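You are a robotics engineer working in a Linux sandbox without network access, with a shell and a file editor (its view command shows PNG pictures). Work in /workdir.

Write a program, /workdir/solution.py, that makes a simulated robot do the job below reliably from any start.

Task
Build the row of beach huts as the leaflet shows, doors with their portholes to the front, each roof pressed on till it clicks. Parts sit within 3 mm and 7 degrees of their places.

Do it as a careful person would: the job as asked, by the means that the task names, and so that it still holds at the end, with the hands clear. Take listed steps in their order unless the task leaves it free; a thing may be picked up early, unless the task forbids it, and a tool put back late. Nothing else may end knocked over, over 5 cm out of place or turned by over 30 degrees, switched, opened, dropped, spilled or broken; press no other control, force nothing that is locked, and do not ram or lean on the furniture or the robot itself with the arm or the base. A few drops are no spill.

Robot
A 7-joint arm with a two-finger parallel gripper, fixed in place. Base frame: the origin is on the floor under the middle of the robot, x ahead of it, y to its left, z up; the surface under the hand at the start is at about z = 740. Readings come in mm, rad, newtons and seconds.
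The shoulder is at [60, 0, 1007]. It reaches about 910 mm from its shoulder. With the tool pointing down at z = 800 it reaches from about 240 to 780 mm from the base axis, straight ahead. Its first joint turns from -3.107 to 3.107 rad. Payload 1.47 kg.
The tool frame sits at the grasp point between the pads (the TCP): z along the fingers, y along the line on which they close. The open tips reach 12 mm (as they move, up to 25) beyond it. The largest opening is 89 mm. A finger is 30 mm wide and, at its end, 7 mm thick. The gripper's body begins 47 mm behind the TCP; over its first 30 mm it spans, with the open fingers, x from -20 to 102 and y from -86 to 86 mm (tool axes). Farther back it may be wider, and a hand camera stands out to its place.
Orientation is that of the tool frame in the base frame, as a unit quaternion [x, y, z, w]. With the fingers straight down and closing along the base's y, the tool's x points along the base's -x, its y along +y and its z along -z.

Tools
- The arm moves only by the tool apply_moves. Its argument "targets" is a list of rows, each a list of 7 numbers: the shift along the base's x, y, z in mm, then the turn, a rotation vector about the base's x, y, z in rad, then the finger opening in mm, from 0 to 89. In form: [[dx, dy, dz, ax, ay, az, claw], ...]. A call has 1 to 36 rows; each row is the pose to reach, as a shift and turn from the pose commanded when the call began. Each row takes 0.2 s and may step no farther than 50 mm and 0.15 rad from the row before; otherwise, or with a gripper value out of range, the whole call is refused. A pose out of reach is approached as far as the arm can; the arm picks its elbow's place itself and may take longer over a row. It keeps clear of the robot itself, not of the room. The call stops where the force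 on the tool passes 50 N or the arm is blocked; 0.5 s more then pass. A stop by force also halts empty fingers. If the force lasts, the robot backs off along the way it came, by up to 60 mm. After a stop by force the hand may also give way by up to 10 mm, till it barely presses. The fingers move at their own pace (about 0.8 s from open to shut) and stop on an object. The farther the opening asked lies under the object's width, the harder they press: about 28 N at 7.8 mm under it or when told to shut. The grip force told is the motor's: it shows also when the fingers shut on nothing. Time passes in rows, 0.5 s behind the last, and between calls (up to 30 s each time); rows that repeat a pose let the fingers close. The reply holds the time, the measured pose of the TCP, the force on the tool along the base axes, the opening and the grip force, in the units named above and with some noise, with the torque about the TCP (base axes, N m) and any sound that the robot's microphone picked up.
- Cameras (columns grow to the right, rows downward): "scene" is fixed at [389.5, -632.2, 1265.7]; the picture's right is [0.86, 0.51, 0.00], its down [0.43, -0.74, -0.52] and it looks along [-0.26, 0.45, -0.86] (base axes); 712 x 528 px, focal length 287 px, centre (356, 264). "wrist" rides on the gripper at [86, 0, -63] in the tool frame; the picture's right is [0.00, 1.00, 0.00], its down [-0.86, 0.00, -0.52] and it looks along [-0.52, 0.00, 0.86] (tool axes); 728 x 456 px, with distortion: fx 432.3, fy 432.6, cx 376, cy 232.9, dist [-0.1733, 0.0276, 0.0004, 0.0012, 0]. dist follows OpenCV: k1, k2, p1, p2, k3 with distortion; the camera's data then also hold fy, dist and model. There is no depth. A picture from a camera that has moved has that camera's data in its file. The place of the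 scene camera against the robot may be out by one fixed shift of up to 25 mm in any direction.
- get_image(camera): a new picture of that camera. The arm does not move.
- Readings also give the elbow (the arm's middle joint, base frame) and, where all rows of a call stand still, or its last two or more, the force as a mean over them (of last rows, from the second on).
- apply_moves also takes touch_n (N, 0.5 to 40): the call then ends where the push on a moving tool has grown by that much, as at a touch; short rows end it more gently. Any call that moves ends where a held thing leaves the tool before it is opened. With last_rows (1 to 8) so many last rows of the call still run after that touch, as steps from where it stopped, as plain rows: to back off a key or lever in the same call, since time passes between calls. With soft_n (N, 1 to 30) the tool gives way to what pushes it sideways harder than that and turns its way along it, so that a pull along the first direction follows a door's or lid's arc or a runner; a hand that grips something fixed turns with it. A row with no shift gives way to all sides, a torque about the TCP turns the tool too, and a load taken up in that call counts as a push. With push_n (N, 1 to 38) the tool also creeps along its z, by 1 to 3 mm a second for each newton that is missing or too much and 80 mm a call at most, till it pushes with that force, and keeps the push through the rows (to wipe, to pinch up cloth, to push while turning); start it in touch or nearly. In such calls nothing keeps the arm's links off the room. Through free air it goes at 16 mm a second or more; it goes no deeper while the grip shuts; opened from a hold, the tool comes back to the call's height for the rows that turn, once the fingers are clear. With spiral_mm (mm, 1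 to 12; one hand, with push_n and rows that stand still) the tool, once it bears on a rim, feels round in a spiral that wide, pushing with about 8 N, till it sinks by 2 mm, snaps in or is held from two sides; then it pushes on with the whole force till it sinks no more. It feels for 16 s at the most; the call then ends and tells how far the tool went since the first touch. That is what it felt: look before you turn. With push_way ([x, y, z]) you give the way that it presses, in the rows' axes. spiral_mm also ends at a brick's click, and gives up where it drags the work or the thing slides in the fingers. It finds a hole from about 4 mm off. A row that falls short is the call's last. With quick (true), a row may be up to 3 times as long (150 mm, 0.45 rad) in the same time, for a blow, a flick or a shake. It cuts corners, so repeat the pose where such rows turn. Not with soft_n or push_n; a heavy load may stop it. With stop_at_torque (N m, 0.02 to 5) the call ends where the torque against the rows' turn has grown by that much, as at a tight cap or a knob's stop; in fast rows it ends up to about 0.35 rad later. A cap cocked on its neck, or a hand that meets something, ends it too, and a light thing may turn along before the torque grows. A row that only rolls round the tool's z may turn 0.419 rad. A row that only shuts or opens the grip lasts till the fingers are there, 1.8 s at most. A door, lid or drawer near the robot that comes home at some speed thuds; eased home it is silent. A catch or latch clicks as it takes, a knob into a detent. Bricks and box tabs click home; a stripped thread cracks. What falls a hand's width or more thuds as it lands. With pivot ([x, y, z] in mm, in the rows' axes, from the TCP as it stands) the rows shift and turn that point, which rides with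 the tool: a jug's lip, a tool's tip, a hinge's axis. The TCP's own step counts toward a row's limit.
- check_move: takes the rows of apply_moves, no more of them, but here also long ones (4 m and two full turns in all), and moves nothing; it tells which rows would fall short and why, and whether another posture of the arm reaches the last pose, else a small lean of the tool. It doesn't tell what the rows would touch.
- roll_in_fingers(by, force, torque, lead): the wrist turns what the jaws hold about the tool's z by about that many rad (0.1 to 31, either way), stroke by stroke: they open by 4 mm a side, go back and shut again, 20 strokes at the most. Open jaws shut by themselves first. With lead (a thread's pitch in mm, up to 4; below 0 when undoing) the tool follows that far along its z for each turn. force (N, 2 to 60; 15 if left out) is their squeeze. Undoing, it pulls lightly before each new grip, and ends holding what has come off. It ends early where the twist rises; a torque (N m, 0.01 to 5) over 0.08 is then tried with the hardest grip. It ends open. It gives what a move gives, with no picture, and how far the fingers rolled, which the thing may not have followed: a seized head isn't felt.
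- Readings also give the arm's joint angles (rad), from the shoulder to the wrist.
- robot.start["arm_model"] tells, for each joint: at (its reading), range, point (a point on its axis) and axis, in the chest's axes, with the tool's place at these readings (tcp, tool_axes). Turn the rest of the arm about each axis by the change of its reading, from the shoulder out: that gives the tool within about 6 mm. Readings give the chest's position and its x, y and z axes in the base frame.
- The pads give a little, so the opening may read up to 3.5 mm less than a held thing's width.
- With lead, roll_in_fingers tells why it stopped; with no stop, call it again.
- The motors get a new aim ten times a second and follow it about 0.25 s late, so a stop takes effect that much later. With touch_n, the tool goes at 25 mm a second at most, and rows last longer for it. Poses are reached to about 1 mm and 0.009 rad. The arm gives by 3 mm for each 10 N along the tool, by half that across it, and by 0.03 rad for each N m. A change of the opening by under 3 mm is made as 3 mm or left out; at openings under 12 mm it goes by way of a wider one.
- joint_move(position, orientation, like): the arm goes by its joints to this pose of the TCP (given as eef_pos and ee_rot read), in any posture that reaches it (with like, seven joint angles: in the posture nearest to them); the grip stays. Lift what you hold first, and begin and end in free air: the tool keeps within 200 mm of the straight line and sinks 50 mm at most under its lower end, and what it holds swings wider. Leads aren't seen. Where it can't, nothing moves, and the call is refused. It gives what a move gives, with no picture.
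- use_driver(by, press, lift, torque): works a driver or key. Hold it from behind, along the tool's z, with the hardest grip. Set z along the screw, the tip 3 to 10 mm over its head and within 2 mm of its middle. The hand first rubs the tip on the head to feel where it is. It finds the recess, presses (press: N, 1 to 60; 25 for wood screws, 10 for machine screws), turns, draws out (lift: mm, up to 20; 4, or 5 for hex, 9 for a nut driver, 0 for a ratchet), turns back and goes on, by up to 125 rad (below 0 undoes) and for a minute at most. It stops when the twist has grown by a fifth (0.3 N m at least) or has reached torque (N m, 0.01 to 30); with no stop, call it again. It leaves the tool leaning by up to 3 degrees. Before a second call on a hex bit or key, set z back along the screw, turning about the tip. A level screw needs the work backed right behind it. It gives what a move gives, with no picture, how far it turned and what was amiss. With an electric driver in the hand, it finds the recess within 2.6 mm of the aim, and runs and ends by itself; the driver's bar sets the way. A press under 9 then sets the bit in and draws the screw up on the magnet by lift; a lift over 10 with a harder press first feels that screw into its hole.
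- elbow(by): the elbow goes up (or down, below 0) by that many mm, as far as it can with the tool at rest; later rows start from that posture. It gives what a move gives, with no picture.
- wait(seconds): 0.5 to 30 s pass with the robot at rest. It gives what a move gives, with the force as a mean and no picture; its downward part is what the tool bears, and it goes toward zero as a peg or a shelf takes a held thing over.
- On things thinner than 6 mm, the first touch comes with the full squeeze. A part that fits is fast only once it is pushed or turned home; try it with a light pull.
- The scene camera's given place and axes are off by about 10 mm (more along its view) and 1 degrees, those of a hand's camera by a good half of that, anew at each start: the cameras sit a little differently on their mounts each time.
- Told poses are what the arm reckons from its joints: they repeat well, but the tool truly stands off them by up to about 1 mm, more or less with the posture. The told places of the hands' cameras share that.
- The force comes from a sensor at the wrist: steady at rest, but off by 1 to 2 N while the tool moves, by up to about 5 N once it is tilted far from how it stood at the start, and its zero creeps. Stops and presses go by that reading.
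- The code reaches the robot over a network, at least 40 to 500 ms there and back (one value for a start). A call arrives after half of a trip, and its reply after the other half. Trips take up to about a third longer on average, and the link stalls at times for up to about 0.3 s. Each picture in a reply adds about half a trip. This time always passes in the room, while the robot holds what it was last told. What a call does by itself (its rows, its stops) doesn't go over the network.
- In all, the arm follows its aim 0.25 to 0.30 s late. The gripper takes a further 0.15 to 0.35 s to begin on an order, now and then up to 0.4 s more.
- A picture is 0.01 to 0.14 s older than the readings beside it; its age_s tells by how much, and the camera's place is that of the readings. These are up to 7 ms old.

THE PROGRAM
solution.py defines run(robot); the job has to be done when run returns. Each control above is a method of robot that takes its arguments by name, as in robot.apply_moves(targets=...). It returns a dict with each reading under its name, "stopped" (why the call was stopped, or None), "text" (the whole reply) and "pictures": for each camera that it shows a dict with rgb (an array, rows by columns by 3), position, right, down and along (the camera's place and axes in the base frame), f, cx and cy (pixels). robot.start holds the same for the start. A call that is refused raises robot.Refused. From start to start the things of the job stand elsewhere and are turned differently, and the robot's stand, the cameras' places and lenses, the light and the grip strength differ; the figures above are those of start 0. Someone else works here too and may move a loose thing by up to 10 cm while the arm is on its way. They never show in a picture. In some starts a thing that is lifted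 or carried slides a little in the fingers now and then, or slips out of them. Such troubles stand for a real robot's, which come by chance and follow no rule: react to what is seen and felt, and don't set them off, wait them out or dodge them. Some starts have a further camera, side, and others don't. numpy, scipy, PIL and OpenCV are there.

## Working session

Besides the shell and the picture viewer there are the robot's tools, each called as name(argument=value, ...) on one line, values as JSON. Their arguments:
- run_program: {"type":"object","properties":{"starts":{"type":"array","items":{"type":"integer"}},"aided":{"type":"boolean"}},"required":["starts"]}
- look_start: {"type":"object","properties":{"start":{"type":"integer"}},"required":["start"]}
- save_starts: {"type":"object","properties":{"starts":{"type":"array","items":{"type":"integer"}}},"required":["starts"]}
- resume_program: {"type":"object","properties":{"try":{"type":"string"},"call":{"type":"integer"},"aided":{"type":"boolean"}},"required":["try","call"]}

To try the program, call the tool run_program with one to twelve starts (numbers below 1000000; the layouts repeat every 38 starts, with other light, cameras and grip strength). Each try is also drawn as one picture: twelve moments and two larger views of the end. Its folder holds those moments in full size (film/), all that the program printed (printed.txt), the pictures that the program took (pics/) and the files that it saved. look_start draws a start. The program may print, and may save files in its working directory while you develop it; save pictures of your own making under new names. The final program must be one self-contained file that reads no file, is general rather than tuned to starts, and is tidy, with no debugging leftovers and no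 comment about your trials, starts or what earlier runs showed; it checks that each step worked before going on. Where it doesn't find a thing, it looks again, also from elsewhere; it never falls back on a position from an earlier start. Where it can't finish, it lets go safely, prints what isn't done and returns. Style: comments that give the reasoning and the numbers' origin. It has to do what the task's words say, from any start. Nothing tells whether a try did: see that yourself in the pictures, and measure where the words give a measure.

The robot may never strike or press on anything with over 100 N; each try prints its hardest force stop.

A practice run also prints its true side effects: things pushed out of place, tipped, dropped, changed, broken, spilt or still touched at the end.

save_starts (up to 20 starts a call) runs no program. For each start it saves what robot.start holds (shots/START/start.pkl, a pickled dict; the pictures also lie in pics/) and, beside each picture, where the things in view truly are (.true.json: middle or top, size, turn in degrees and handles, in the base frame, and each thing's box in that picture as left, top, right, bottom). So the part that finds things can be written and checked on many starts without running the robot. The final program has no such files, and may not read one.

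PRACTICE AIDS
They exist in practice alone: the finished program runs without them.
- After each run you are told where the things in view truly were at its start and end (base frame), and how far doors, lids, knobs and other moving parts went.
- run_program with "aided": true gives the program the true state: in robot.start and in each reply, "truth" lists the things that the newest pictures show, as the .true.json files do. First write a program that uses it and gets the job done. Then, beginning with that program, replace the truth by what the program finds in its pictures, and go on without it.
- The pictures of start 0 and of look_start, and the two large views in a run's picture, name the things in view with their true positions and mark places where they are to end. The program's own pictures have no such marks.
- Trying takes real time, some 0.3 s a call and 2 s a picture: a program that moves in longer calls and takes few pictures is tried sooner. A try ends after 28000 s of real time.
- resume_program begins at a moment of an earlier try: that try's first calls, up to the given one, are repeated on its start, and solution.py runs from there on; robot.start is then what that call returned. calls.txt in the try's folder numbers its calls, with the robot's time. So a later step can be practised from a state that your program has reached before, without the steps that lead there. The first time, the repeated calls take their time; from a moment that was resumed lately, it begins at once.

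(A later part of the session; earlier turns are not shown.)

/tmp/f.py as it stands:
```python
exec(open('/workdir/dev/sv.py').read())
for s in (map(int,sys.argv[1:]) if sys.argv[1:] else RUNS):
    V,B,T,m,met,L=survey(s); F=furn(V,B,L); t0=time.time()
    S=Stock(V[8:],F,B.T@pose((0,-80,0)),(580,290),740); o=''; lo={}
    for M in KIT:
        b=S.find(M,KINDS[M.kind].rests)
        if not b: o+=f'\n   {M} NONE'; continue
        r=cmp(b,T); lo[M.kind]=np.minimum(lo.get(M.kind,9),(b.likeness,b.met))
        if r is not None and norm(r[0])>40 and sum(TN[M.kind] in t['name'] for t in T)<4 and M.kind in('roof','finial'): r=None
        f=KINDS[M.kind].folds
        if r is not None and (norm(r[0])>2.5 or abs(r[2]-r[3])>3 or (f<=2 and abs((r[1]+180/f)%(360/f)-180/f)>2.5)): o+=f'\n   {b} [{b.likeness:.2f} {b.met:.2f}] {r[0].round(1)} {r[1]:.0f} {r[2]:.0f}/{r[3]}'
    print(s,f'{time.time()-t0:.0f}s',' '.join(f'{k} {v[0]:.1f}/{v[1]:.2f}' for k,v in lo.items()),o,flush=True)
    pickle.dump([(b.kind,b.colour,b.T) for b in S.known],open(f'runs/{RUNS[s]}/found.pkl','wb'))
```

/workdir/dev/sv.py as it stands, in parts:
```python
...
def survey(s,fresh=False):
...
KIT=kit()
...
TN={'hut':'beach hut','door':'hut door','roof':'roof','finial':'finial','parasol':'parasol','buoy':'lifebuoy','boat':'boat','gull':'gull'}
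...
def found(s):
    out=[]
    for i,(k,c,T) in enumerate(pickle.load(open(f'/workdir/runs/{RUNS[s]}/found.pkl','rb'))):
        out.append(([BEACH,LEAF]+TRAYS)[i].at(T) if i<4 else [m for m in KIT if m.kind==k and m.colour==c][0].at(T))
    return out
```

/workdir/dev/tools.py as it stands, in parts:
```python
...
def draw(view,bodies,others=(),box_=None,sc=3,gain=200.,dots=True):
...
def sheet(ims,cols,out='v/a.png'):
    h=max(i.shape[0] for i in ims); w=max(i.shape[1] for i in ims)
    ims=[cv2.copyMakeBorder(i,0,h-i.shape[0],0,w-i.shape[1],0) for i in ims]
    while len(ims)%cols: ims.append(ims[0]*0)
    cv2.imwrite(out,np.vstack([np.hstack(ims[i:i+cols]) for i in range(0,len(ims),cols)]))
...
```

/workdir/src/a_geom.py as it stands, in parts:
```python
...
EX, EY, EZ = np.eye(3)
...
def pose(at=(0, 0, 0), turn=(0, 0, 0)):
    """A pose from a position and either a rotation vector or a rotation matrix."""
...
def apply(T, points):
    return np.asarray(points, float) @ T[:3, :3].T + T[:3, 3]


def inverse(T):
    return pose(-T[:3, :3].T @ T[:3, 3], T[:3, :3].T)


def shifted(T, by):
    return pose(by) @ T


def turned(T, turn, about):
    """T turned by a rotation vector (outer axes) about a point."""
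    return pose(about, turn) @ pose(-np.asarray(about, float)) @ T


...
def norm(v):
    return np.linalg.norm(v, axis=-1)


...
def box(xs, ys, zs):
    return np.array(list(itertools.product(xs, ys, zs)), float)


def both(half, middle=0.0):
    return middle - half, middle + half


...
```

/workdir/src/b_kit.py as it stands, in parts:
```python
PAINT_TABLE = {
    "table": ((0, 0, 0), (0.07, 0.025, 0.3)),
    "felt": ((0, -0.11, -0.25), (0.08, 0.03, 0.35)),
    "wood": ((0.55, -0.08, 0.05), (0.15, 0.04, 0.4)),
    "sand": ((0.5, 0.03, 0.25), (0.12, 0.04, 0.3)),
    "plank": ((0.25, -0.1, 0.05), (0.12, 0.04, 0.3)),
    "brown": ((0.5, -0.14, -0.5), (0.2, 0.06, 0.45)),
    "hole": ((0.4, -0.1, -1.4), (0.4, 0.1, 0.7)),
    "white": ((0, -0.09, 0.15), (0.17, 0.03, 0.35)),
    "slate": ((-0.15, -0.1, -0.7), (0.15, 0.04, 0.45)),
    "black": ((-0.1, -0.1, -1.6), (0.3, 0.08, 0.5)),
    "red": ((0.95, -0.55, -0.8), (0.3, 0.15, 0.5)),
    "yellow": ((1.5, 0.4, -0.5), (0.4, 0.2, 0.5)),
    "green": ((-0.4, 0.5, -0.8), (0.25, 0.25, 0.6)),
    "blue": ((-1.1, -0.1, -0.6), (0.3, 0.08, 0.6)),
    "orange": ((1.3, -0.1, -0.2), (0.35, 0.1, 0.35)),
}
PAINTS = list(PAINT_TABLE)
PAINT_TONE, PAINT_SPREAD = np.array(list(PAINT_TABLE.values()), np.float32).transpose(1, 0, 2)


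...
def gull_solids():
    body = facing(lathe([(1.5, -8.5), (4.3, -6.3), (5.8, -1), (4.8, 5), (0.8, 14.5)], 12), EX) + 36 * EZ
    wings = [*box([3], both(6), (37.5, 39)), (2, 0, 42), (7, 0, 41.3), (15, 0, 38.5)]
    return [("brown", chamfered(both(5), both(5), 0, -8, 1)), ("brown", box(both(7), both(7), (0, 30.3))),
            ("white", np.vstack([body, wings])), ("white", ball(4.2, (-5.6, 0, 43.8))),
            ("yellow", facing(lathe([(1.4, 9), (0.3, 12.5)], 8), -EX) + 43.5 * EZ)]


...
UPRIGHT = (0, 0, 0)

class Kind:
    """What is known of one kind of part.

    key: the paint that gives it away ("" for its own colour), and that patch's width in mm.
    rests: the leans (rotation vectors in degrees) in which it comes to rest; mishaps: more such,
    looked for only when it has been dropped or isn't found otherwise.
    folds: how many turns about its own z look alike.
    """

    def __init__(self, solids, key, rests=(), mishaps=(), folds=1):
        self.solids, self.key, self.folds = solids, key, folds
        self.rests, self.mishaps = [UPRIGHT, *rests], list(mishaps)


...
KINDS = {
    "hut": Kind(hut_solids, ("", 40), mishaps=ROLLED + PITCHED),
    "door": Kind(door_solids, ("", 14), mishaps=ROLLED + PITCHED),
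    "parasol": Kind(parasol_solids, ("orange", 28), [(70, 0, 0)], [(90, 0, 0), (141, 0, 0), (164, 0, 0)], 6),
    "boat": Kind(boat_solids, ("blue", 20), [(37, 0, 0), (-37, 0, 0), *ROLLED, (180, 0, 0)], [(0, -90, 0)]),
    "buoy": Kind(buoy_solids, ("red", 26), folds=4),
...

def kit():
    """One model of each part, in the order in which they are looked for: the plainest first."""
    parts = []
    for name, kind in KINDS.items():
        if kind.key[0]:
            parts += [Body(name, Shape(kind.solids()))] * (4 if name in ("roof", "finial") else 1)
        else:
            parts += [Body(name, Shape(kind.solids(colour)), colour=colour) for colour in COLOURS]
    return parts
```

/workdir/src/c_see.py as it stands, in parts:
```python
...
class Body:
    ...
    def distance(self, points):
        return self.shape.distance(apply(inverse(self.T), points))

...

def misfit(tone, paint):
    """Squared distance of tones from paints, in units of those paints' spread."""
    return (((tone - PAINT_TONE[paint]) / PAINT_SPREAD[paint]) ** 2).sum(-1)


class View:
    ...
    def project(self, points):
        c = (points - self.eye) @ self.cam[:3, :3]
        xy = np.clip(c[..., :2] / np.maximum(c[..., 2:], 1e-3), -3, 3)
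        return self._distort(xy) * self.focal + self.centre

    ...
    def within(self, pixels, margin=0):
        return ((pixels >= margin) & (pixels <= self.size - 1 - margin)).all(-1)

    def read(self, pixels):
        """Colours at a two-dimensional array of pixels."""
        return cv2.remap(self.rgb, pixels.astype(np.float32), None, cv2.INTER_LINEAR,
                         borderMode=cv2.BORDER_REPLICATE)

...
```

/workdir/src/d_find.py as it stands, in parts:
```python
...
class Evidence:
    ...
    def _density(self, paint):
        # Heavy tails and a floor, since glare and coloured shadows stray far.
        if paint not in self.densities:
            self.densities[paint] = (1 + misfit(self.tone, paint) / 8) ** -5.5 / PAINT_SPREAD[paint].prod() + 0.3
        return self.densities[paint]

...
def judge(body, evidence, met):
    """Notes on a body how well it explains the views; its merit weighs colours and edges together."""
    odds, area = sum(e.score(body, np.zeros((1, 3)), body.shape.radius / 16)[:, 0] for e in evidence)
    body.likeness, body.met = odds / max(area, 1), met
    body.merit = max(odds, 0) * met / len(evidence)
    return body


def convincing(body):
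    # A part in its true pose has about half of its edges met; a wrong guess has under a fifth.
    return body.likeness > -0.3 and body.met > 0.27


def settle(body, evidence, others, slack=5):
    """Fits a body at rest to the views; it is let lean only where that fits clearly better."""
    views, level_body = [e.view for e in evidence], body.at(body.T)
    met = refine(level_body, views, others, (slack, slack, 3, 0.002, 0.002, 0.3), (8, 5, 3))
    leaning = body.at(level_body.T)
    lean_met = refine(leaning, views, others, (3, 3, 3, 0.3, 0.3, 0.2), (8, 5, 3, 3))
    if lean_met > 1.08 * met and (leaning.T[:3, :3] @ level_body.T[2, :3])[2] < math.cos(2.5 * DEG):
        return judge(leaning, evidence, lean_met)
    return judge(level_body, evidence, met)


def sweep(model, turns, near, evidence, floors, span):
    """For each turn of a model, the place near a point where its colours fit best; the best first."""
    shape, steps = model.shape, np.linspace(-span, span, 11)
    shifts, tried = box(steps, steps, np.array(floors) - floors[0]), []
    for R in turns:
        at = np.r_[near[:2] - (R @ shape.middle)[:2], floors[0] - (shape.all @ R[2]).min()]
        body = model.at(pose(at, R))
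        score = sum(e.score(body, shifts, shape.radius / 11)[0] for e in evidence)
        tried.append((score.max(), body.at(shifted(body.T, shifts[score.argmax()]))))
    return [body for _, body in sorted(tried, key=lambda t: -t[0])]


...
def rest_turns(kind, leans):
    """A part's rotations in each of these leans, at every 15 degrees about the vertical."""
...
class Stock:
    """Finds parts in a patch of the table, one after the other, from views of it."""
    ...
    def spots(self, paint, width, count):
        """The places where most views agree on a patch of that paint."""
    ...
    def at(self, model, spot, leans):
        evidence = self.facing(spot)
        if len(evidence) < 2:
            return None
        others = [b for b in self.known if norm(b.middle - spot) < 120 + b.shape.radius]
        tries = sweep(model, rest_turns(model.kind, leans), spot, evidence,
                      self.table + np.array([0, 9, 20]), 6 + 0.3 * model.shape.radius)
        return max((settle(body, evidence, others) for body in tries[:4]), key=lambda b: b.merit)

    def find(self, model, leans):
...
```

```bash
cd /workdir && python3 - <<'E'
import re
p='src/b_kit.py'; s=open(p).read()
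a=s.index('PAINT_TABLE = {'); b=s.index('PAINTS = list')
s=s[:a]+'''PAINT_TABLE = {
    "table": ((0, 0, 0), (0.03, 0.015, 0.15)),
    "felt": ((0, -0.11, -0.27), (0.04, 0.02, 0.2)),
    "wood": ((0.6, -0.04, 0), (0.13, 0.035, 0.33)),
    "sand": ((0.52, 0.01, 0.28), (0.09, 0.03, 0.2)),
    "plank": ((0.33, -0.08, -0.03), (0.11, 0.03, 0.22)),
    "brown": ((0.53, -0.1, -0.5), (0.19, 0.05, 0.38)),
    "hole": ((0.55, -0.04, -1.1), (0.3, 0.08, 0.55)),
    "white": ((0.05, -0.1, 0.27), (0.11, 0.025, 0.3)),
    "slate": ((-0.08, -0.12, -0.58), (0.13, 0.025, 0.25)),
    "black": ((0.05, -0.1, -1.45), (0.25, 0.05, 0.35)),
    "red": ((1.05, -0.53, -0.87), (0.3, 0.14, 0.6)),
    "yellow": ((1.47, 0.37, -0.55), (0.4, 0.17, 0.55)),
    "green": ((-0.26, 0.5, -0.9), (0.22, 0.2, 0.62)),
    "blue": ((-1.0, -0.16, -0.72), (0.28, 0.07, 0.6)),
    "orange": ((1.3, -0.1, -0.2), (0.37, 0.09, 0.28)),
}
'''+s[b:]
s=s.replace('''PAINT_TONE, PAINT_SPREAD = np.array(list(PAINT_TABLE.values()), np.float32).transpose(1, 0, 2)
''','''PAINT_TONE, EVEN_SPREAD = np.array(list(PAINT_TABLE.values()), np.float32).transpose(1, 0, 2)
RAW_SPREAD = np.hypot(EVEN_SPREAD, np.float32((0.07, 0.02, 0.25)))    # with glare and shadows left in
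''')
open(p,'w').write(s)
p='src/c_see.py'; s=open(p).read()
s=s.replace('''def misfit(tone, paint):''','''def misfit(tone, paint, spread=RAW_SPREAD):''').replace('PAINT_SPREAD[paint]) ** 2','spread[paint]) ** 2')
open(p,'w').write(s)
p='src/d_find.py'; s=open(p).read()
s=s.replace('''            self.densities[paint] = (1 + misfit(self.tone, paint) / 8) ** -5.5 / PAINT_SPREAD[paint].prod() + 0.3''','''            spread = EVEN_SPREAD if self.informed else RAW_SPREAD
            self.densities[paint] = (1 + misfit(self.tone, paint, spread) / 8) ** -5.5 / spread[paint].prod() + 0.3''')
s=s.replace('''        return max((settle(body, evidence, others) for body in tries[:4]), key=lambda b: b.merit)
''','''        return best_fit(tries[:4], evidence, others)
''')
s=s.replace('''def sweep(model''','''def best_fit(tries, evidence, others):
    """The best of these first guesses, settled; its look-alike poses nearby are tried as well."""
    best = max((settle(body, evidence, others) for body in tries), key=lambda b: b.merit)
    if best.met < 0.15:
        return best
    long = best.T[:3, np.ptp(best.shape.all, axis=0).argmax()]
    twins = [turned(best.T, math.pi * axis, best.middle) for axis in (EZ, long)[:1 + (best.T[2, 2] < 0.9)]]
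    twins += [shifted(best.T, 5 * s * best.T[:3, i] * (1, 1, 0)) for i in (0, 1) for s in (-1, 1)]
    return max([best] + [settle(best.at(T), evidence, others) for T in twins], key=lambda b: b.merit)


def sweep(model''')
s=s.replace('''    body.merit = max(odds, 0) * met / len(evidence)''','''    body.merit = max(odds + 0.5 * area, 0) * met / len(evidence)''')
open(p,'w').write(s)
E
grep -n PAINT_SPREAD src/* dev/*; export OMP_NUM_THREADS=1 OPENBLAS_NUM_THREADS=1; cp /tmp/f.py dev/f.py; (python3 dev/f.py 1 8 9 11 15 > /tmp/o1 2>&1 & python3 dev/f.py 20 22 25 29 35 > /tmp/o2 2>&1; wait); cat /tmp/o1 /tmp/o2
```

```text
1 23s hut 1.5/0.41 door 2.1/0.47 parasol 2.2/0.59 boat 2.3/0.47 buoy 2.4/0.61 roof 1.0/0.58 gull 1.4/0.34 finial 0.3/0.42 
   gull [1.42 0.34] [-1.6 -2.1  1. ] 1 0/0
8 23s hut 1.5/0.46 door 2.2/0.50 parasol 2.3/0.59 boat 1.4/0.30 buoy 2.0/0.55 roof 0.9/0.57 gull -0.1/0.66 finial 1.6/0.51 
   boat [1.44 0.30] [  3.2 -10.4   0.3] -179 2/0
   gull [-0.10 0.66] [ 26.2 159.7 -30.7] 92 90/0
9 21s hut 1.4/0.41 door 2.2/0.48 parasol 2.6/0.63 boat 2.5/0.43 roof 1.2/0.55 gull 0.9/0.29 finial 1.5/0.43 
   buoy NONE
   gull [0.89 0.29] [115.5 -17.6 -30.9] -86 90/0
11 34s hut 1.6/0.41 door 2.2/0.42 parasol 1.8/0.46 boat 1.6/0.32 buoy 2.4/0.59 roof 1.3/0.54 gull 2.0/0.33 finial 1.7/0.44 
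   boat [1.57 0.32] [-5.  10.2  1.5] -180 3/2
15 23s hut 1.4/0.42 door 2.2/0.49 parasol 2.5/0.60 boat 2.6/0.44 buoy 2.2/0.51 roof 1.2/0.60 gull 2.6/0.42 finial 0.9/0.43 
   parasol [2.51 0.60] [ 1.4 -1.9  2.2] -61 0/0
   boat [2.57 0.44] [ 1.1 -2.3  1.2] 0 88/90
   gull [2.62 0.42] [ 1.4 -3.3  1.6] 1 88/88
20 24s hut 1.4/0.41 door 2.2/0.45 parasol 2.3/0.61 boat 2.0/0.57 buoy 2.3/0.65 roof 0.9/0.55 gull 1.9/0.37 finial 1.9/0.49 
22 21s hut 1.5/0.32 door 2.2/0.47 parasol 2.5/0.61 boat 1.7/0.51 buoy 2.0/0.65 roof 0.4/0.58 gull 0.5/0.44 finial 1.0/0.44 
   gull [0.54 0.44] [105.4  47.2 -32.5] 95 90/0
25 26s hut 1.3/0.41 door 2.1/0.41 parasol 2.5/0.58 boat 2.6/0.50 buoy 1.7/0.58 roof 1.0/0.60 gull 1.5/0.31 finial 0.5/0.43 
   gull [1.54 0.31] [-1.1 -2.9  0.9] -0 0/0
29 28s hut 1.3/0.40 door 2.1/0.47 parasol 2.5/0.54 boat 2.6/0.43 buoy 2.4/0.59 roof 0.9/0.56 gull 2.5/0.34 finial 2.0/0.33 
35 22s hut 1.2/0.36 door 2.1/0.44 parasol 2.5/0.55 boat 1.9/0.51 buoy 2.3/0.56 roof 0.9/0.56 gull 1.8/0.27 finial -0.2/0.33 
```

```bash
cd /workdir && export OMP_NUM_THREADS=1 OPENBLAS_NUM_THREADS=1; cat > /tmp/g.py <<'E'
exec(open('/workdir/dev/sv.py').read())
ims=[]
for s,k in ((8,'boat'),(11,'boat'),(8,'gull'),(9,'gull'),(22,'gull')):
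    V,B,T,m,met,L=survey(s); F=found(s); b=[b for b in F if b.kind==k][0]
    t=[t for t in T if TN[k] in t['name']][0]; c=np.array(t['centre'],float); print(s,k,t['centre'],t['yaw'],t['tilt'],t['size'], apply(inverse(B.T),c))
    vs=sorted([v for v in V[8:] if v.within(v.project(c),10)],key=lambda v:norm(v.eye-c))[:3]
    for v in vs:
        p=v.project(c).astype(int); lo=np.maximum(p-45,0); ims.append(draw(v,[b],F,box_=(*lo,*np.minimum(lo+90,v.size)),sc=2.4))
    for i in range(3-len(vs)): ims.append(ims[0]*0)
    if k=='gull':
        c=b.middle; vs=sorted([v for v in V[8:] if v.within(v.project(c),10)],key=lambda v:norm(v.eye-c))[:2]
        for v in vs:
            p=v.project(c).astype(int); lo=np.maximum(p-45,0); ims.append(draw(v,[b],F,box_=(*lo,*np.minimum(lo+90,v.size)),sc=2.4))
    else: ims+=[ims[0]*0]*2
sheet(ims,5)
E
python3 /tmp/g.py
```

```text
8 boat [132.0, -294.0, 751.0] 103.0 0 [59.0, 27.0, 22.0] [ 137.19 -226.89   -9.33]
11 boat [326.0, -663.0, 751.0] -68.0 2 [59.0, 27.0, 22.0] [351.8   30.21  -9.14]
8 gull [57.0, -688.0, 776.0] 43.0 0 [27.0, 14.0, 56.0] [460.21  10.77  16.38]
9 gull [65.0, -472.0, 776.0] -144.0 0 [27.0, 14.0, 56.0] [ 351.42 -138.03   15.48]
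22 gull [68.0, -639.0, 776.0] 40.0 0 [27.0, 14.0, 56.0] [412.46  -4.83  16.33]
```

View /workdir/v/a.png

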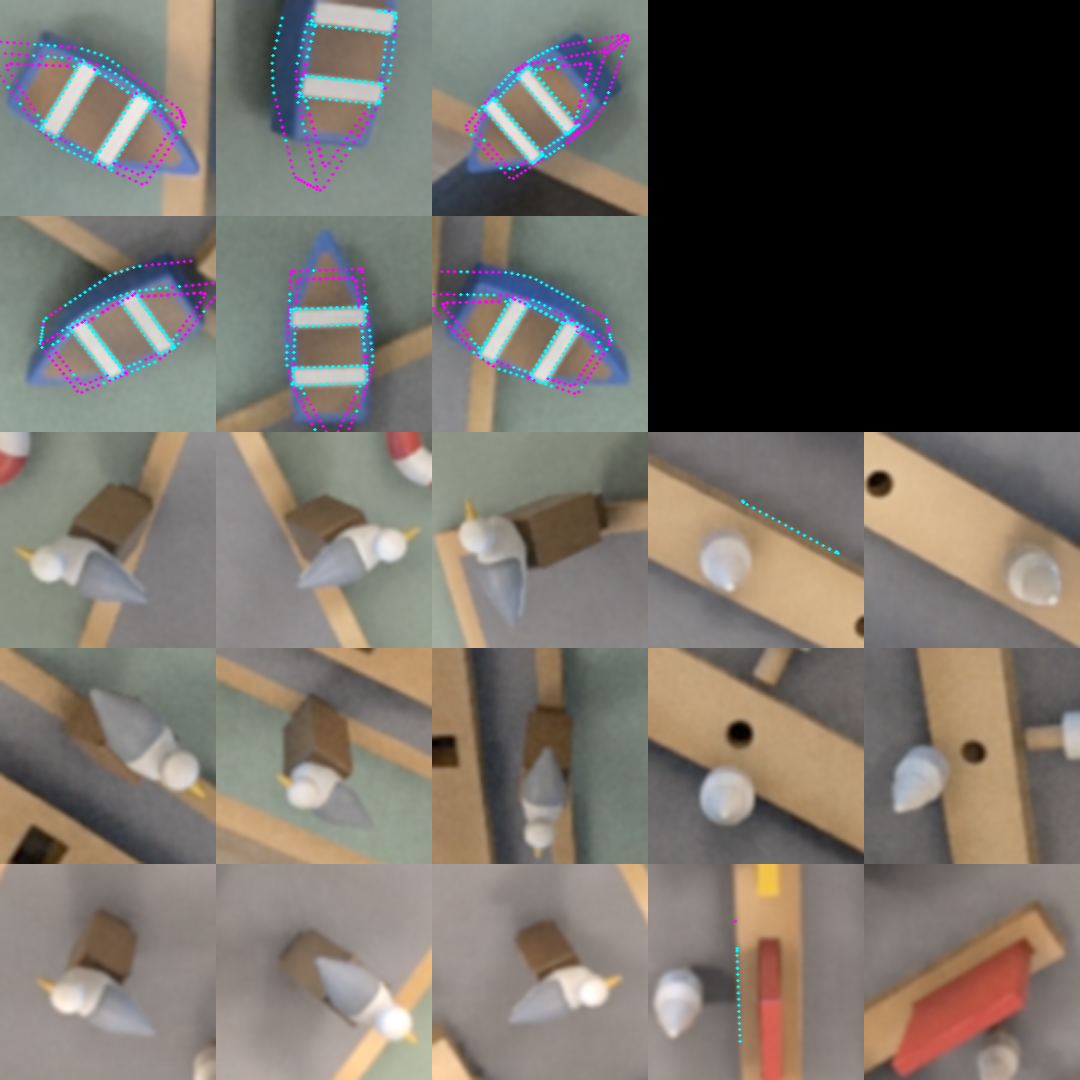

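```bash
cd /workdir && python3 - <<'E'
p='src/b_kit.py'; s=open(p).read()
s=s.replace('''    "black": ((0.05''','''    "grey": ((-0.08, -0.11, -0.1), (0.13, 0.025, 0.3)),
    "black": ((0.05''')
s=s.replace('''    wings = [*box([3], both(6), (37.5, 39)), (2, 0, 42), (7, 0, 41.3), (15, 0, 38.5)]''','''    wings = [*box([3], both(6), (36.5, 39)), (-0.5, 0, 42), (7, 0, 41.3), (15, 0, 38.5), *box([-1], both(3), [40.5])]''')
s=s.replace('''("white", np.vstack([body, wings])),''','''("white", body), ("grey", np.array(wings)),''')
open(p,'w').write(s)
p='src/d_find.py'; s=open(p).read()
a=s.index('def best_fit'); b=s.index('def sweep(')
s=s[:a]+s[b:]
s=s.replace('''        tries = sweep(model, rest_turns(model.kind, leans), spot, evidence,
                      self.table + np.array([0, 9, 20]), 6 + 0.3 * model.shape.radius)
        return best_fit(tries[:4], evidence, others)
''','''        turns, floors, fits = rest_turns(model.kind, leans), self.table + np.array([0, 9, 20]), []
        # The patch of paint needn't be the part's middle, so a second sweep is made round the first fit.
        for _ in range(2):
            tries = sweep(model, turns, spot, evidence, floors, 6 + 0.3 * model.shape.radius)
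            tries = list(itertools.islice((b for b in tries if not buried(b, others)), 4))
            fits += [b for b in (settle(body, evidence, others) for body in tries) if not buried(b, others)]
            best = max(fits, key=lambda b: b.merit, default=None)
            if best is None or best.met < 0.15:
                break
            spot = best.middle
        return best
''')
s=s.replace('''def settle(''','''def buried(body, others):
    """Whether more of a body lies within other things than a peg in its hole would."""
    skin = apply(body.T, body.shape.skin[::5])
    return np.any([other.distance(skin) < -1 for other in others], 0).mean() > 0.35


def settle(''')
open(p,'w').write(s)
E
export OMP_NUM_THREADS=1 OPENBLAS_NUM_THREADS=1; (python3 dev/f.py 1 8 9 11 15 > /tmp/o1 2>&1 & python3 dev/f.py 20 22 25 29 35 > /tmp/o2 2>&1; wait); cat /tmp/o1 /tmp/o2
```

```text
1 28s hut 1.5/0.41 door 2.1/0.47 parasol 2.2/0.59 boat 2.3/0.47 buoy 2.4/0.61 roof 1.0/0.58 gull 1.4/0.34 finial 0.3/0.42 
   gull [1.45 0.34] [-1.6 -2.1  1. ] 1 0/0
8 37s hut 1.5/0.46 door 2.2/0.50 parasol 2.3/0.59 boat 2.0/0.53 buoy 2.0/0.55 roof 0.9/0.57 gull 2.0/0.36 finial 1.6/0.51 
   finial NONE
   finial NONE
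9 31s hut 1.4/0.41 door 2.2/0.48 parasol 2.6/0.62 boat 2.5/0.43 roof 1.2/0.55 gull 1.7/0.30 finial 1.5/0.43 
   buoy NONE
11 43s hut 1.6/0.41 door 2.2/0.42 boat 2.3/0.50 buoy 2.4/0.59 roof 1.3/0.54 gull 2.0/0.33 finial 1.7/0.44 
   parasol NONE
15 25s hut 1.4/0.42 door 2.2/0.49 parasol 2.5/0.60 boat 2.6/0.44 buoy 2.2/0.51 roof 1.2/0.60 gull 2.6/0.43 finial 0.9/0.43 
   parasol [2.50 0.60] [ 1.4 -1.9  2.2] -61 0/0
   boat [2.57 0.44] [ 1.1 -2.3  1.2] 0 88/90
   gull [2.62 0.43] [ 1.4 -3.3  1.7] 1 88/88
20 30s hut 1.4/0.41 door 2.2/0.45 parasol 2.3/0.61 boat 2.0/0.57 buoy 2.3/0.65 roof 0.9/0.55 gull 2.0/0.36 finial 1.9/0.49 
22 32s hut 1.4/0.32 door 2.2/0.47 parasol 2.5/0.61 boat 1.7/0.51 buoy 2.0/0.65 roof 1.0/0.57 finial 1.4/0.27 
   roof NONE
   gull NONE
   finial [1.75 0.27] [584.4 408.9   4.1] -62 79/0
25 29s hut 1.3/0.41 door 2.1/0.41 parasol 2.5/0.58 boat 2.6/0.50 buoy 1.7/0.58 roof 1.0/0.60 gull 1.6/0.32 finial 0.5/0.42 
   gull [1.60 0.32] [-1.  -2.9  0.8] -1 0/0
29 28s hut 1.3/0.40 door 2.1/0.47 parasol 2.5/0.54 boat 2.6/0.43 buoy 2.4/0.59 roof 0.9/0.56 gull 2.5/0.34 finial 2.0/0.33 
35 30s hut 1.2/0.36 door 2.1/0.44 parasol 2.5/0.55 boat 1.9/0.51 buoy 2.3/0.56 roof 0.9/0.56 finial -0.2/0.33 
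   gull NONE
   finial NONE
```

```bash
cd /workdir && export OMP_NUM_THREADS=1 OPENBLAS_NUM_THREADS=1; cat > /tmp/g.py <<'E'
exec(open('/workdir/dev/sv.py').read())
ims=[]
for s,k in ((8,'finial'),(9,'buoy'),(11,'parasol'),(22,'roof'),(22,'gull'),(35,'gull'),(35,'finial')):
    V,B,T,m,met,L=survey(s); F=found(s); 
    ts=[t for t in T if TN[k] in t['name'] and min([norm(b.middle-t['centre']) for b in F if b.kind==k]+[99])>8]
    if not ts: print(s,k,'not in truth')
    for t in ts:
      c=np.array(t['centre'],float); print(s,k,t['centre'],t['yaw'],t['tilt'],t['size'], apply(inverse(B.T),c))
      vs=sorted([v for v in V[8:] if v.within(v.project(c),10)],key=lambda v:norm(v.eye-c))[:3]
      for v in vs:
        p=v.project(c).astype(int); lo=np.maximum(p-50,0); ims.append(draw(v,F[4:],F,box_=(*lo,*np.minimum(lo+100,v.size)),sc=1.8))
      for i in range(3-len(vs)): ims.append(ims[0]*0)
sheet(ims,6)
E
python3 /tmp/g.py
```

```text
8 finial [120.0, -488.0, 770.0] -135.0 0 [13.0, 13.0, 40.0] [277.96 -92.92  10.03]
8 finial [88.0, -520.0, 770.0] -135.0 0 [13.0, 13.0, 40.0] [323.19 -91.24  10.07]
9 buoy [371.0, -770.0, 745.0] 143.0 0 [35.0, 35.0, 10.0] [331.47 288.76 -13.83]
11 parasol [97.0, -498.0, 768.0] 39.0 90 [40.0, 40.0, 61.0] [ 377.18 -250.92    7.53]
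22 roof not in truth
22 gull [68.0, -639.0, 776.0] 40.0 0 [27.0, 14.0, 56.0] [412.46  -4.83  16.33]
35 gull [554.0, 72.0, 776.0] 72.0 0 [27.0, 14.0, 56.0] [ 343.05 -111.19   16.07]
35 finial [590.0, 83.0, 770.0] -49.0 0 [13.0, 13.0, 40.0] [363.51 -79.58  10.13]
```

View /workdir/v/a.png

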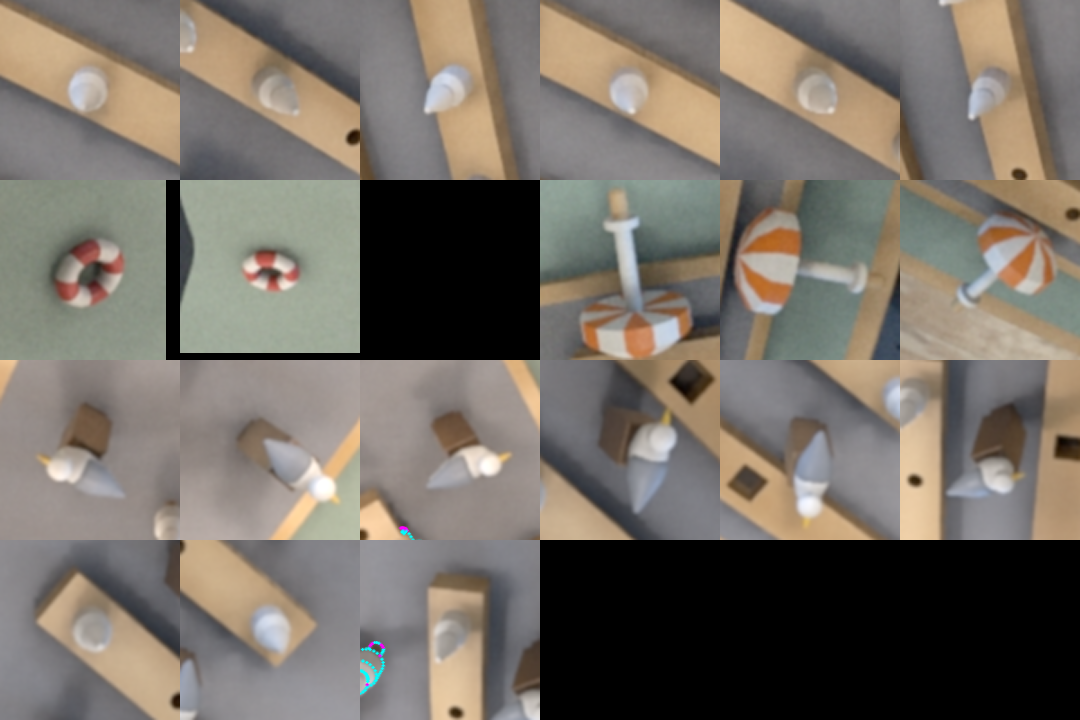

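```bash
cd /workdir && export OMP_NUM_THREADS=1 OPENBLAS_NUM_THREADS=1; cat > /tmp/g.py <<'E'
exec(open('/workdir/dev/sv.py').read())
for s,k in ((8,'finial'),(22,'roof'),(22,'gull'),(35,'gull'),(35,'finial')):
    V,B,T,m,met,L=survey(s); F=found(s); F=[b for b in F if not(s==22 and b.kind=='finial')]
    S=Stock(V[8:],F,B.T@pose((0,-80,0)),(580,290),740); M=[m for m in KIT if m.kind==k][0]
    print(s,k,[apply(inverse(B.T),t['centre']).round() for t in T if TN[k] in t['name']])
    for sp in S.spots(*KINDS[k].key,8)[:6]:
        b=S.at(M,sp,KINDS[k].rests)
        print('  ',apply(inverse(B.T),sp).round(), b and (apply(inverse(B.T),b.middle).round(),round(b.likeness,2),round(b.met,2),round(b.T[2,2],2)))
sk=KIT[-1].shape.skin; print((sk[:,2]<-1).mean())
E
python3 /tmp/g.py
```

```text
8 finial [array([ 469., -137.,   -2.]), array([278., -93.,  10.]), array([323., -91.,  10.]), array([368., -48.,   8.])]
   [276. -92.   5.] (array([274., -92.,   8.]), np.float64(0.48), np.float64(0.19), np.float64(0.19))
   [321. -92.   5.] (array([319., -90.,   8.]), np.float64(0.67), np.float64(0.22), np.float64(0.22))
   [-57. -77.   5.] (array([-65., -81.,  -4.]), np.float64(-1.25), np.float64(0.09), np.float64(0.99))
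   [ 462. -164.    5.] (array([ 463., -145.,    4.]), np.float64(-1.66), np.float64(0.21), np.float64(0.94))
   [ -6. -77.   5.] (array([  4., -82.,   0.]), np.float64(-1.38), np.float64(0.09), np.float64(0.98))
   [-84. -77.   5.] (array([-82., -81.,  -0.]), np.float64(-1.22), np.float64(0.09), np.float64(0.96))
22 roof []
   [-402.   91.    5.] None
   [-420.  112.    5.] None
   [375. -59.   5.] None
   [ 468. -128.    5.] (array([ 441., -129.,   11.]), np.float64(-2.28), np.float64(0.04), np.float64(1.0))
   [-423.  139.    5.] (array([-405.,  120.,   -2.]), np.float64(0.32), np.float64(0.2), np.float64(1.0))
   [-396.  124.    5.] None
22 gull [array([412.,  -5.,  16.])]
   [-402.   88.    5.] (array([-402.,  108.,   14.]), np.float64(-0.47), np.float64(0.14), np.float64(0.26))
   [ 468. -128.    5.] (array([ 452., -127.,  -11.]), np.float64(-0.75), np.float64(0.16), np.float64(0.21))
   [375. -56.   5.] (array([371., -48.,   4.]), np.float64(-1.6), np.float64(0.09), np.float64(1.0))
   [-420.  106.    5.] (array([-415.,  109.,    8.]), np.float64(-0.13), np.float64(0.14), np.float64(0.4))
   [-426.  124.    5.] (array([-412.,  116.,    7.]), np.float64(-0.27), np.float64(0.15), np.float64(0.23))
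   [-408.  130.    5.] (array([-414.,  116.,    8.]), np.float64(-0.42), np.float64(0.1), np.float64(0.0))
35 gull [array([ 343., -111.,   16.])]
   [363. -80.   5.] (array([364., -80.,  -2.]), np.float64(0.66), np.float64(0.18), np.float64(0.98))
   [ 342. -116.    5.] (array([ 344., -113.,   17.]), np.float64(1.9), np.float64(0.26), np.float64(1.0))
   [-393.  163.    5.] None
   [-372.  145.    5.] None
   [-405.  175.    5.] None
   [ 336. -173.    5.] (array([ 331., -192.,   28.]), np.float64(-1.47), np.float64(0.05), np.float64(0.99))
35 finial [array([228., -25.,   8.]), array([344., -37.,   8.]), array([380.,   3.,   8.]), array([364., -80.,  10.])]
   [363. -80.   5.] (array([361., -78.,   6.]), np.float64(0.68), np.float64(0.21), np.float64(0.27))
   [ 342. -116.    5.] (array([ 341., -114.,   26.]), np.float64(0.97), np.float64(0.17), np.float64(0.95))
   [-393.  163.    5.] None
   [-372.  145.    5.] None
   [-405.  175.    5.] None
   [ 336. -173.    5.] (array([ 334., -159.,    1.]), np.float64(-2.5), np.float64(0.07), np.float64(0.95))
0.1617161716171617
```

```bash
cd /workdir && python3 - <<'E'
p='src/b_kit.py'; s=open(p).read()
a=s.index('class Kind:'); b=s.index('def kit():')
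s=s[:a]+'''class Hold:
    """Two opposite faces to take a part by: the line across them, its length, and the patch
    (half its breadth, and its span along the part's z) that the pads may lie on."""

    def __init__(self, axis, width, breadth, heights, at=0.0):
        self.axis, self.width = axis, width
        across, up = np.linspace(-breadth, breadth, 1 + 2 * math.ceil(breadth / 2)), np.linspace(*heights, 15)
        self.patch = box([at], across, up) @ np.array([axis, np.cross(EZ, axis), EZ])


class Kind:
    """What is known of one kind of part.

    key: the paint that gives it away ("" for its own colour), and that patch's width in mm.
    proof: the least likeness and share of edges met that count as finding it; about two thirds
    of what a true fit gives.
    depth: how far it goes into or over its seat.
    holds: see Hold; a round part is given one, which stands for all round it.
    rests: the leans (rotation vectors in degrees) in which it comes to rest; mishaps: more such,
    looked for only when it has been dropped or isn't found otherwise.
    folds: how many turns about its own z look alike.
    """

    def __init__(self, solids, key, proof, depth, holds, rests=(), mishaps=(), folds=1):
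        self.solids, self.key, self.proof, self.depth, self.folds = solids, key, proof, depth, folds
        self.holds, self.round = holds, folds > 2
        self.rests, self.mishaps = [UPRIGHT, *rests], list(mishaps)


ROLLED, PITCHED = [(90, 0, 0), (-90, 0, 0)], [(0, 90, 0), (0, -90, 0)]
KINDS = {
    "hut": Kind(hut_solids, ("", 40), (0.4, 0.25), 6.6,
                [Hold(EX, 52.6, 24, (28, 52)), Hold(EY, 52.4, 24, (28, 52))], mishaps=ROLLED + PITCHED),
    "door": Kind(door_solids, ("", 14), (0.8, 0.28), 52,
                 [Hold(EY, 5, 20, (38, 51)), Hold(EX, 43, 2, (25, 51))], mishaps=ROLLED + PITCHED),
    "parasol": Kind(parasol_solids, ("orange", 28), (0.8, 0.33), 10, [Hold(EX, 40, 0, (33, 41))],
                    [(70, 0, 0), (90, 0, 0)], [(141, 0, 0), (164, 0, 0)], 6),
    "boat": Kind(boat_solids, ("blue", 20), (0.8, 0.32), 8,
                 [Hold(EY, 26.6, 4, (0, 14.4)), Hold(EX, 58.7, 0, (0, 14.4), 1.65)],
                 [(37, 0, 0), (-37, 0, 0), *ROLLED, (180, 0, 0)], [(0, -90, 0)]),
    "buoy": Kind(buoy_solids, ("red", 26), (0.8, 0.33), 12.2, [Hold(EX, 35, 0, (3.5, 6.5))], folds=4),
    "roof": Kind(roof_solids, ("white", 24), (-0.2, 0.35), 7, [Hold(EY, 57, 10, (2, 20))],
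                 [], [(90, 0, 0), (0, 139, 0), (180, 0, 0)], 2),
    "gull": Kind(gull_solids, ("white", 9), (0.8, 0.21), 8, [Hold(EY, 14, 6, (10, 30)), Hold(EX, 14, 6, (6, 26))],
                 ROLLED + [(0, -86, 0), (0, 78, 0)]),
    "finial": Kind(finial_solids, ("white", 9), (-0.6, 0.28), 12, [Hold(EX, 13, 0, (0.5, 9))],
                   [(90, 0, 0)], folds=24),
}


'''+s[b:]
open(p,'w').write(s)
p='src/d_find.py'; s=open(p).read()
s=s.replace('''    # A part in its true pose has about half of its edges met; a wrong guess has under a fifth.
    return body.likeness > -0.3 and body.met > 0.27''','''    likeness, met = KINDS[body.kind].proof
    return body.likeness > likeness and body.met > met''')
s=s.replace('''            tries = list(itertools.islice((b for b in tries if not buried(b, others)), 4))
''','''            upright = [b for b in tries if b.T[2, 2] > 0.99][:1]
            tries = list(itertools.islice((b for b in tries if not buried(b, others)), 4))
            tries += [b for b in upright if b not in tries]
''')
open(p,'w').write(s)
E
export OMP_NUM_THREADS=1 OPENBLAS_NUM_THREADS=1; sed -i 's/(f<=2 and/(f<=6 and r[3]<20 and/' dev/f.py; (python3 dev/f.py 1 8 9 11 15 > /tmp/o1 2>&1 & python3 dev/f.py 20 22 25 29 35 > /tmp/o2 2>&1; wait); cat /tmp/o1 /tmp/o2
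```

```text
1 30s hut 1.5/0.41 door 2.1/0.47 parasol 2.2/0.59 boat 2.3/0.47 buoy 2.4/0.61 roof 1.0/0.58 gull 1.4/0.34 finial 0.3/0.42 
   gull [1.45 0.34] [-1.6 -2.1  1. ] 1 0/0
8 35s hut 1.5/0.46 door 2.2/0.50 parasol 2.3/0.59 boat 2.0/0.53 buoy 2.0/0.55 roof 0.9/0.57 gull 2.0/0.36 finial 1.6/0.51 
9 26s hut 1.4/0.41 door 2.2/0.48 parasol 2.6/0.62 boat 2.5/0.43 roof 1.2/0.55 gull 1.7/0.30 finial 1.5/0.43 
   buoy NONE
11 30s hut 1.6/0.41 door 2.2/0.42 parasol 1.8/0.46 boat 2.3/0.50 buoy 2.4/0.59 roof 1.3/0.54 gull 2.0/0.33 finial 1.7/0.44 
   buoy [2.43 0.59] [-0.2 -1.6  0.1] -45 0/0
15 23s hut 1.4/0.42 door 2.2/0.49 parasol 2.5/0.60 boat 2.6/0.44 buoy 2.2/0.51 roof 1.2/0.60 gull 2.6/0.43 finial 0.9/0.43 
   parasol [2.50 0.60] [ 1.4 -1.9  2.2] -61 0/0
   boat [2.57 0.44] [ 1.1 -2.3  1.2] 0 88/90
   buoy [2.22 0.51] [ 1.3 -0.7  0.6] 45 0/0
   gull [2.62 0.43] [ 1.4 -3.3  1.7] 1 88/88
20 33s hut 1.4/0.41 door 2.2/0.45 parasol 2.3/0.61 boat 2.0/0.57 buoy 2.3/0.65 roof 0.9/0.55 gull 2.0/0.36 finial 1.9/0.49 
   buoy [2.26 0.65] [0.3 0.9 0.7] 45 0/0
22 31s hut 1.4/0.32 door 2.2/0.47 parasol 2.5/0.61 boat 1.7/0.51 buoy 2.0/0.65 roof 0.4/0.57 gull 1.9/0.30 finial 1.0/0.44 
   gull [1.86 0.30] [-1.7 -2.2  0.7] 0 0/0
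25 25s hut 1.3/0.41 door 2.1/0.41 parasol 2.5/0.58 boat 2.6/0.50 buoy 1.7/0.58 roof 1.0/0.60 gull 1.6/0.32 finial 0.5/0.42 
   gull [1.60 0.32] [-1.  -2.9  0.8] -1 0/0
29 23s hut 1.3/0.40 door 2.1/0.47 parasol 2.5/0.54 boat 2.6/0.43 buoy 2.4/0.59 roof 0.9/0.56 gull 2.5/0.34 finial 2.0/0.33 
35 23s hut 1.2/0.36 door 2.1/0.44 parasol 2.5/0.55 boat 1.9/0.51 buoy 2.3/0.56 roof 0.9/0.56 gull 1.9/0.26 finial -0.2/0.33 
   gull [1.90 0.26] [-0.7 -1.9  0.9] -4 0/0
```

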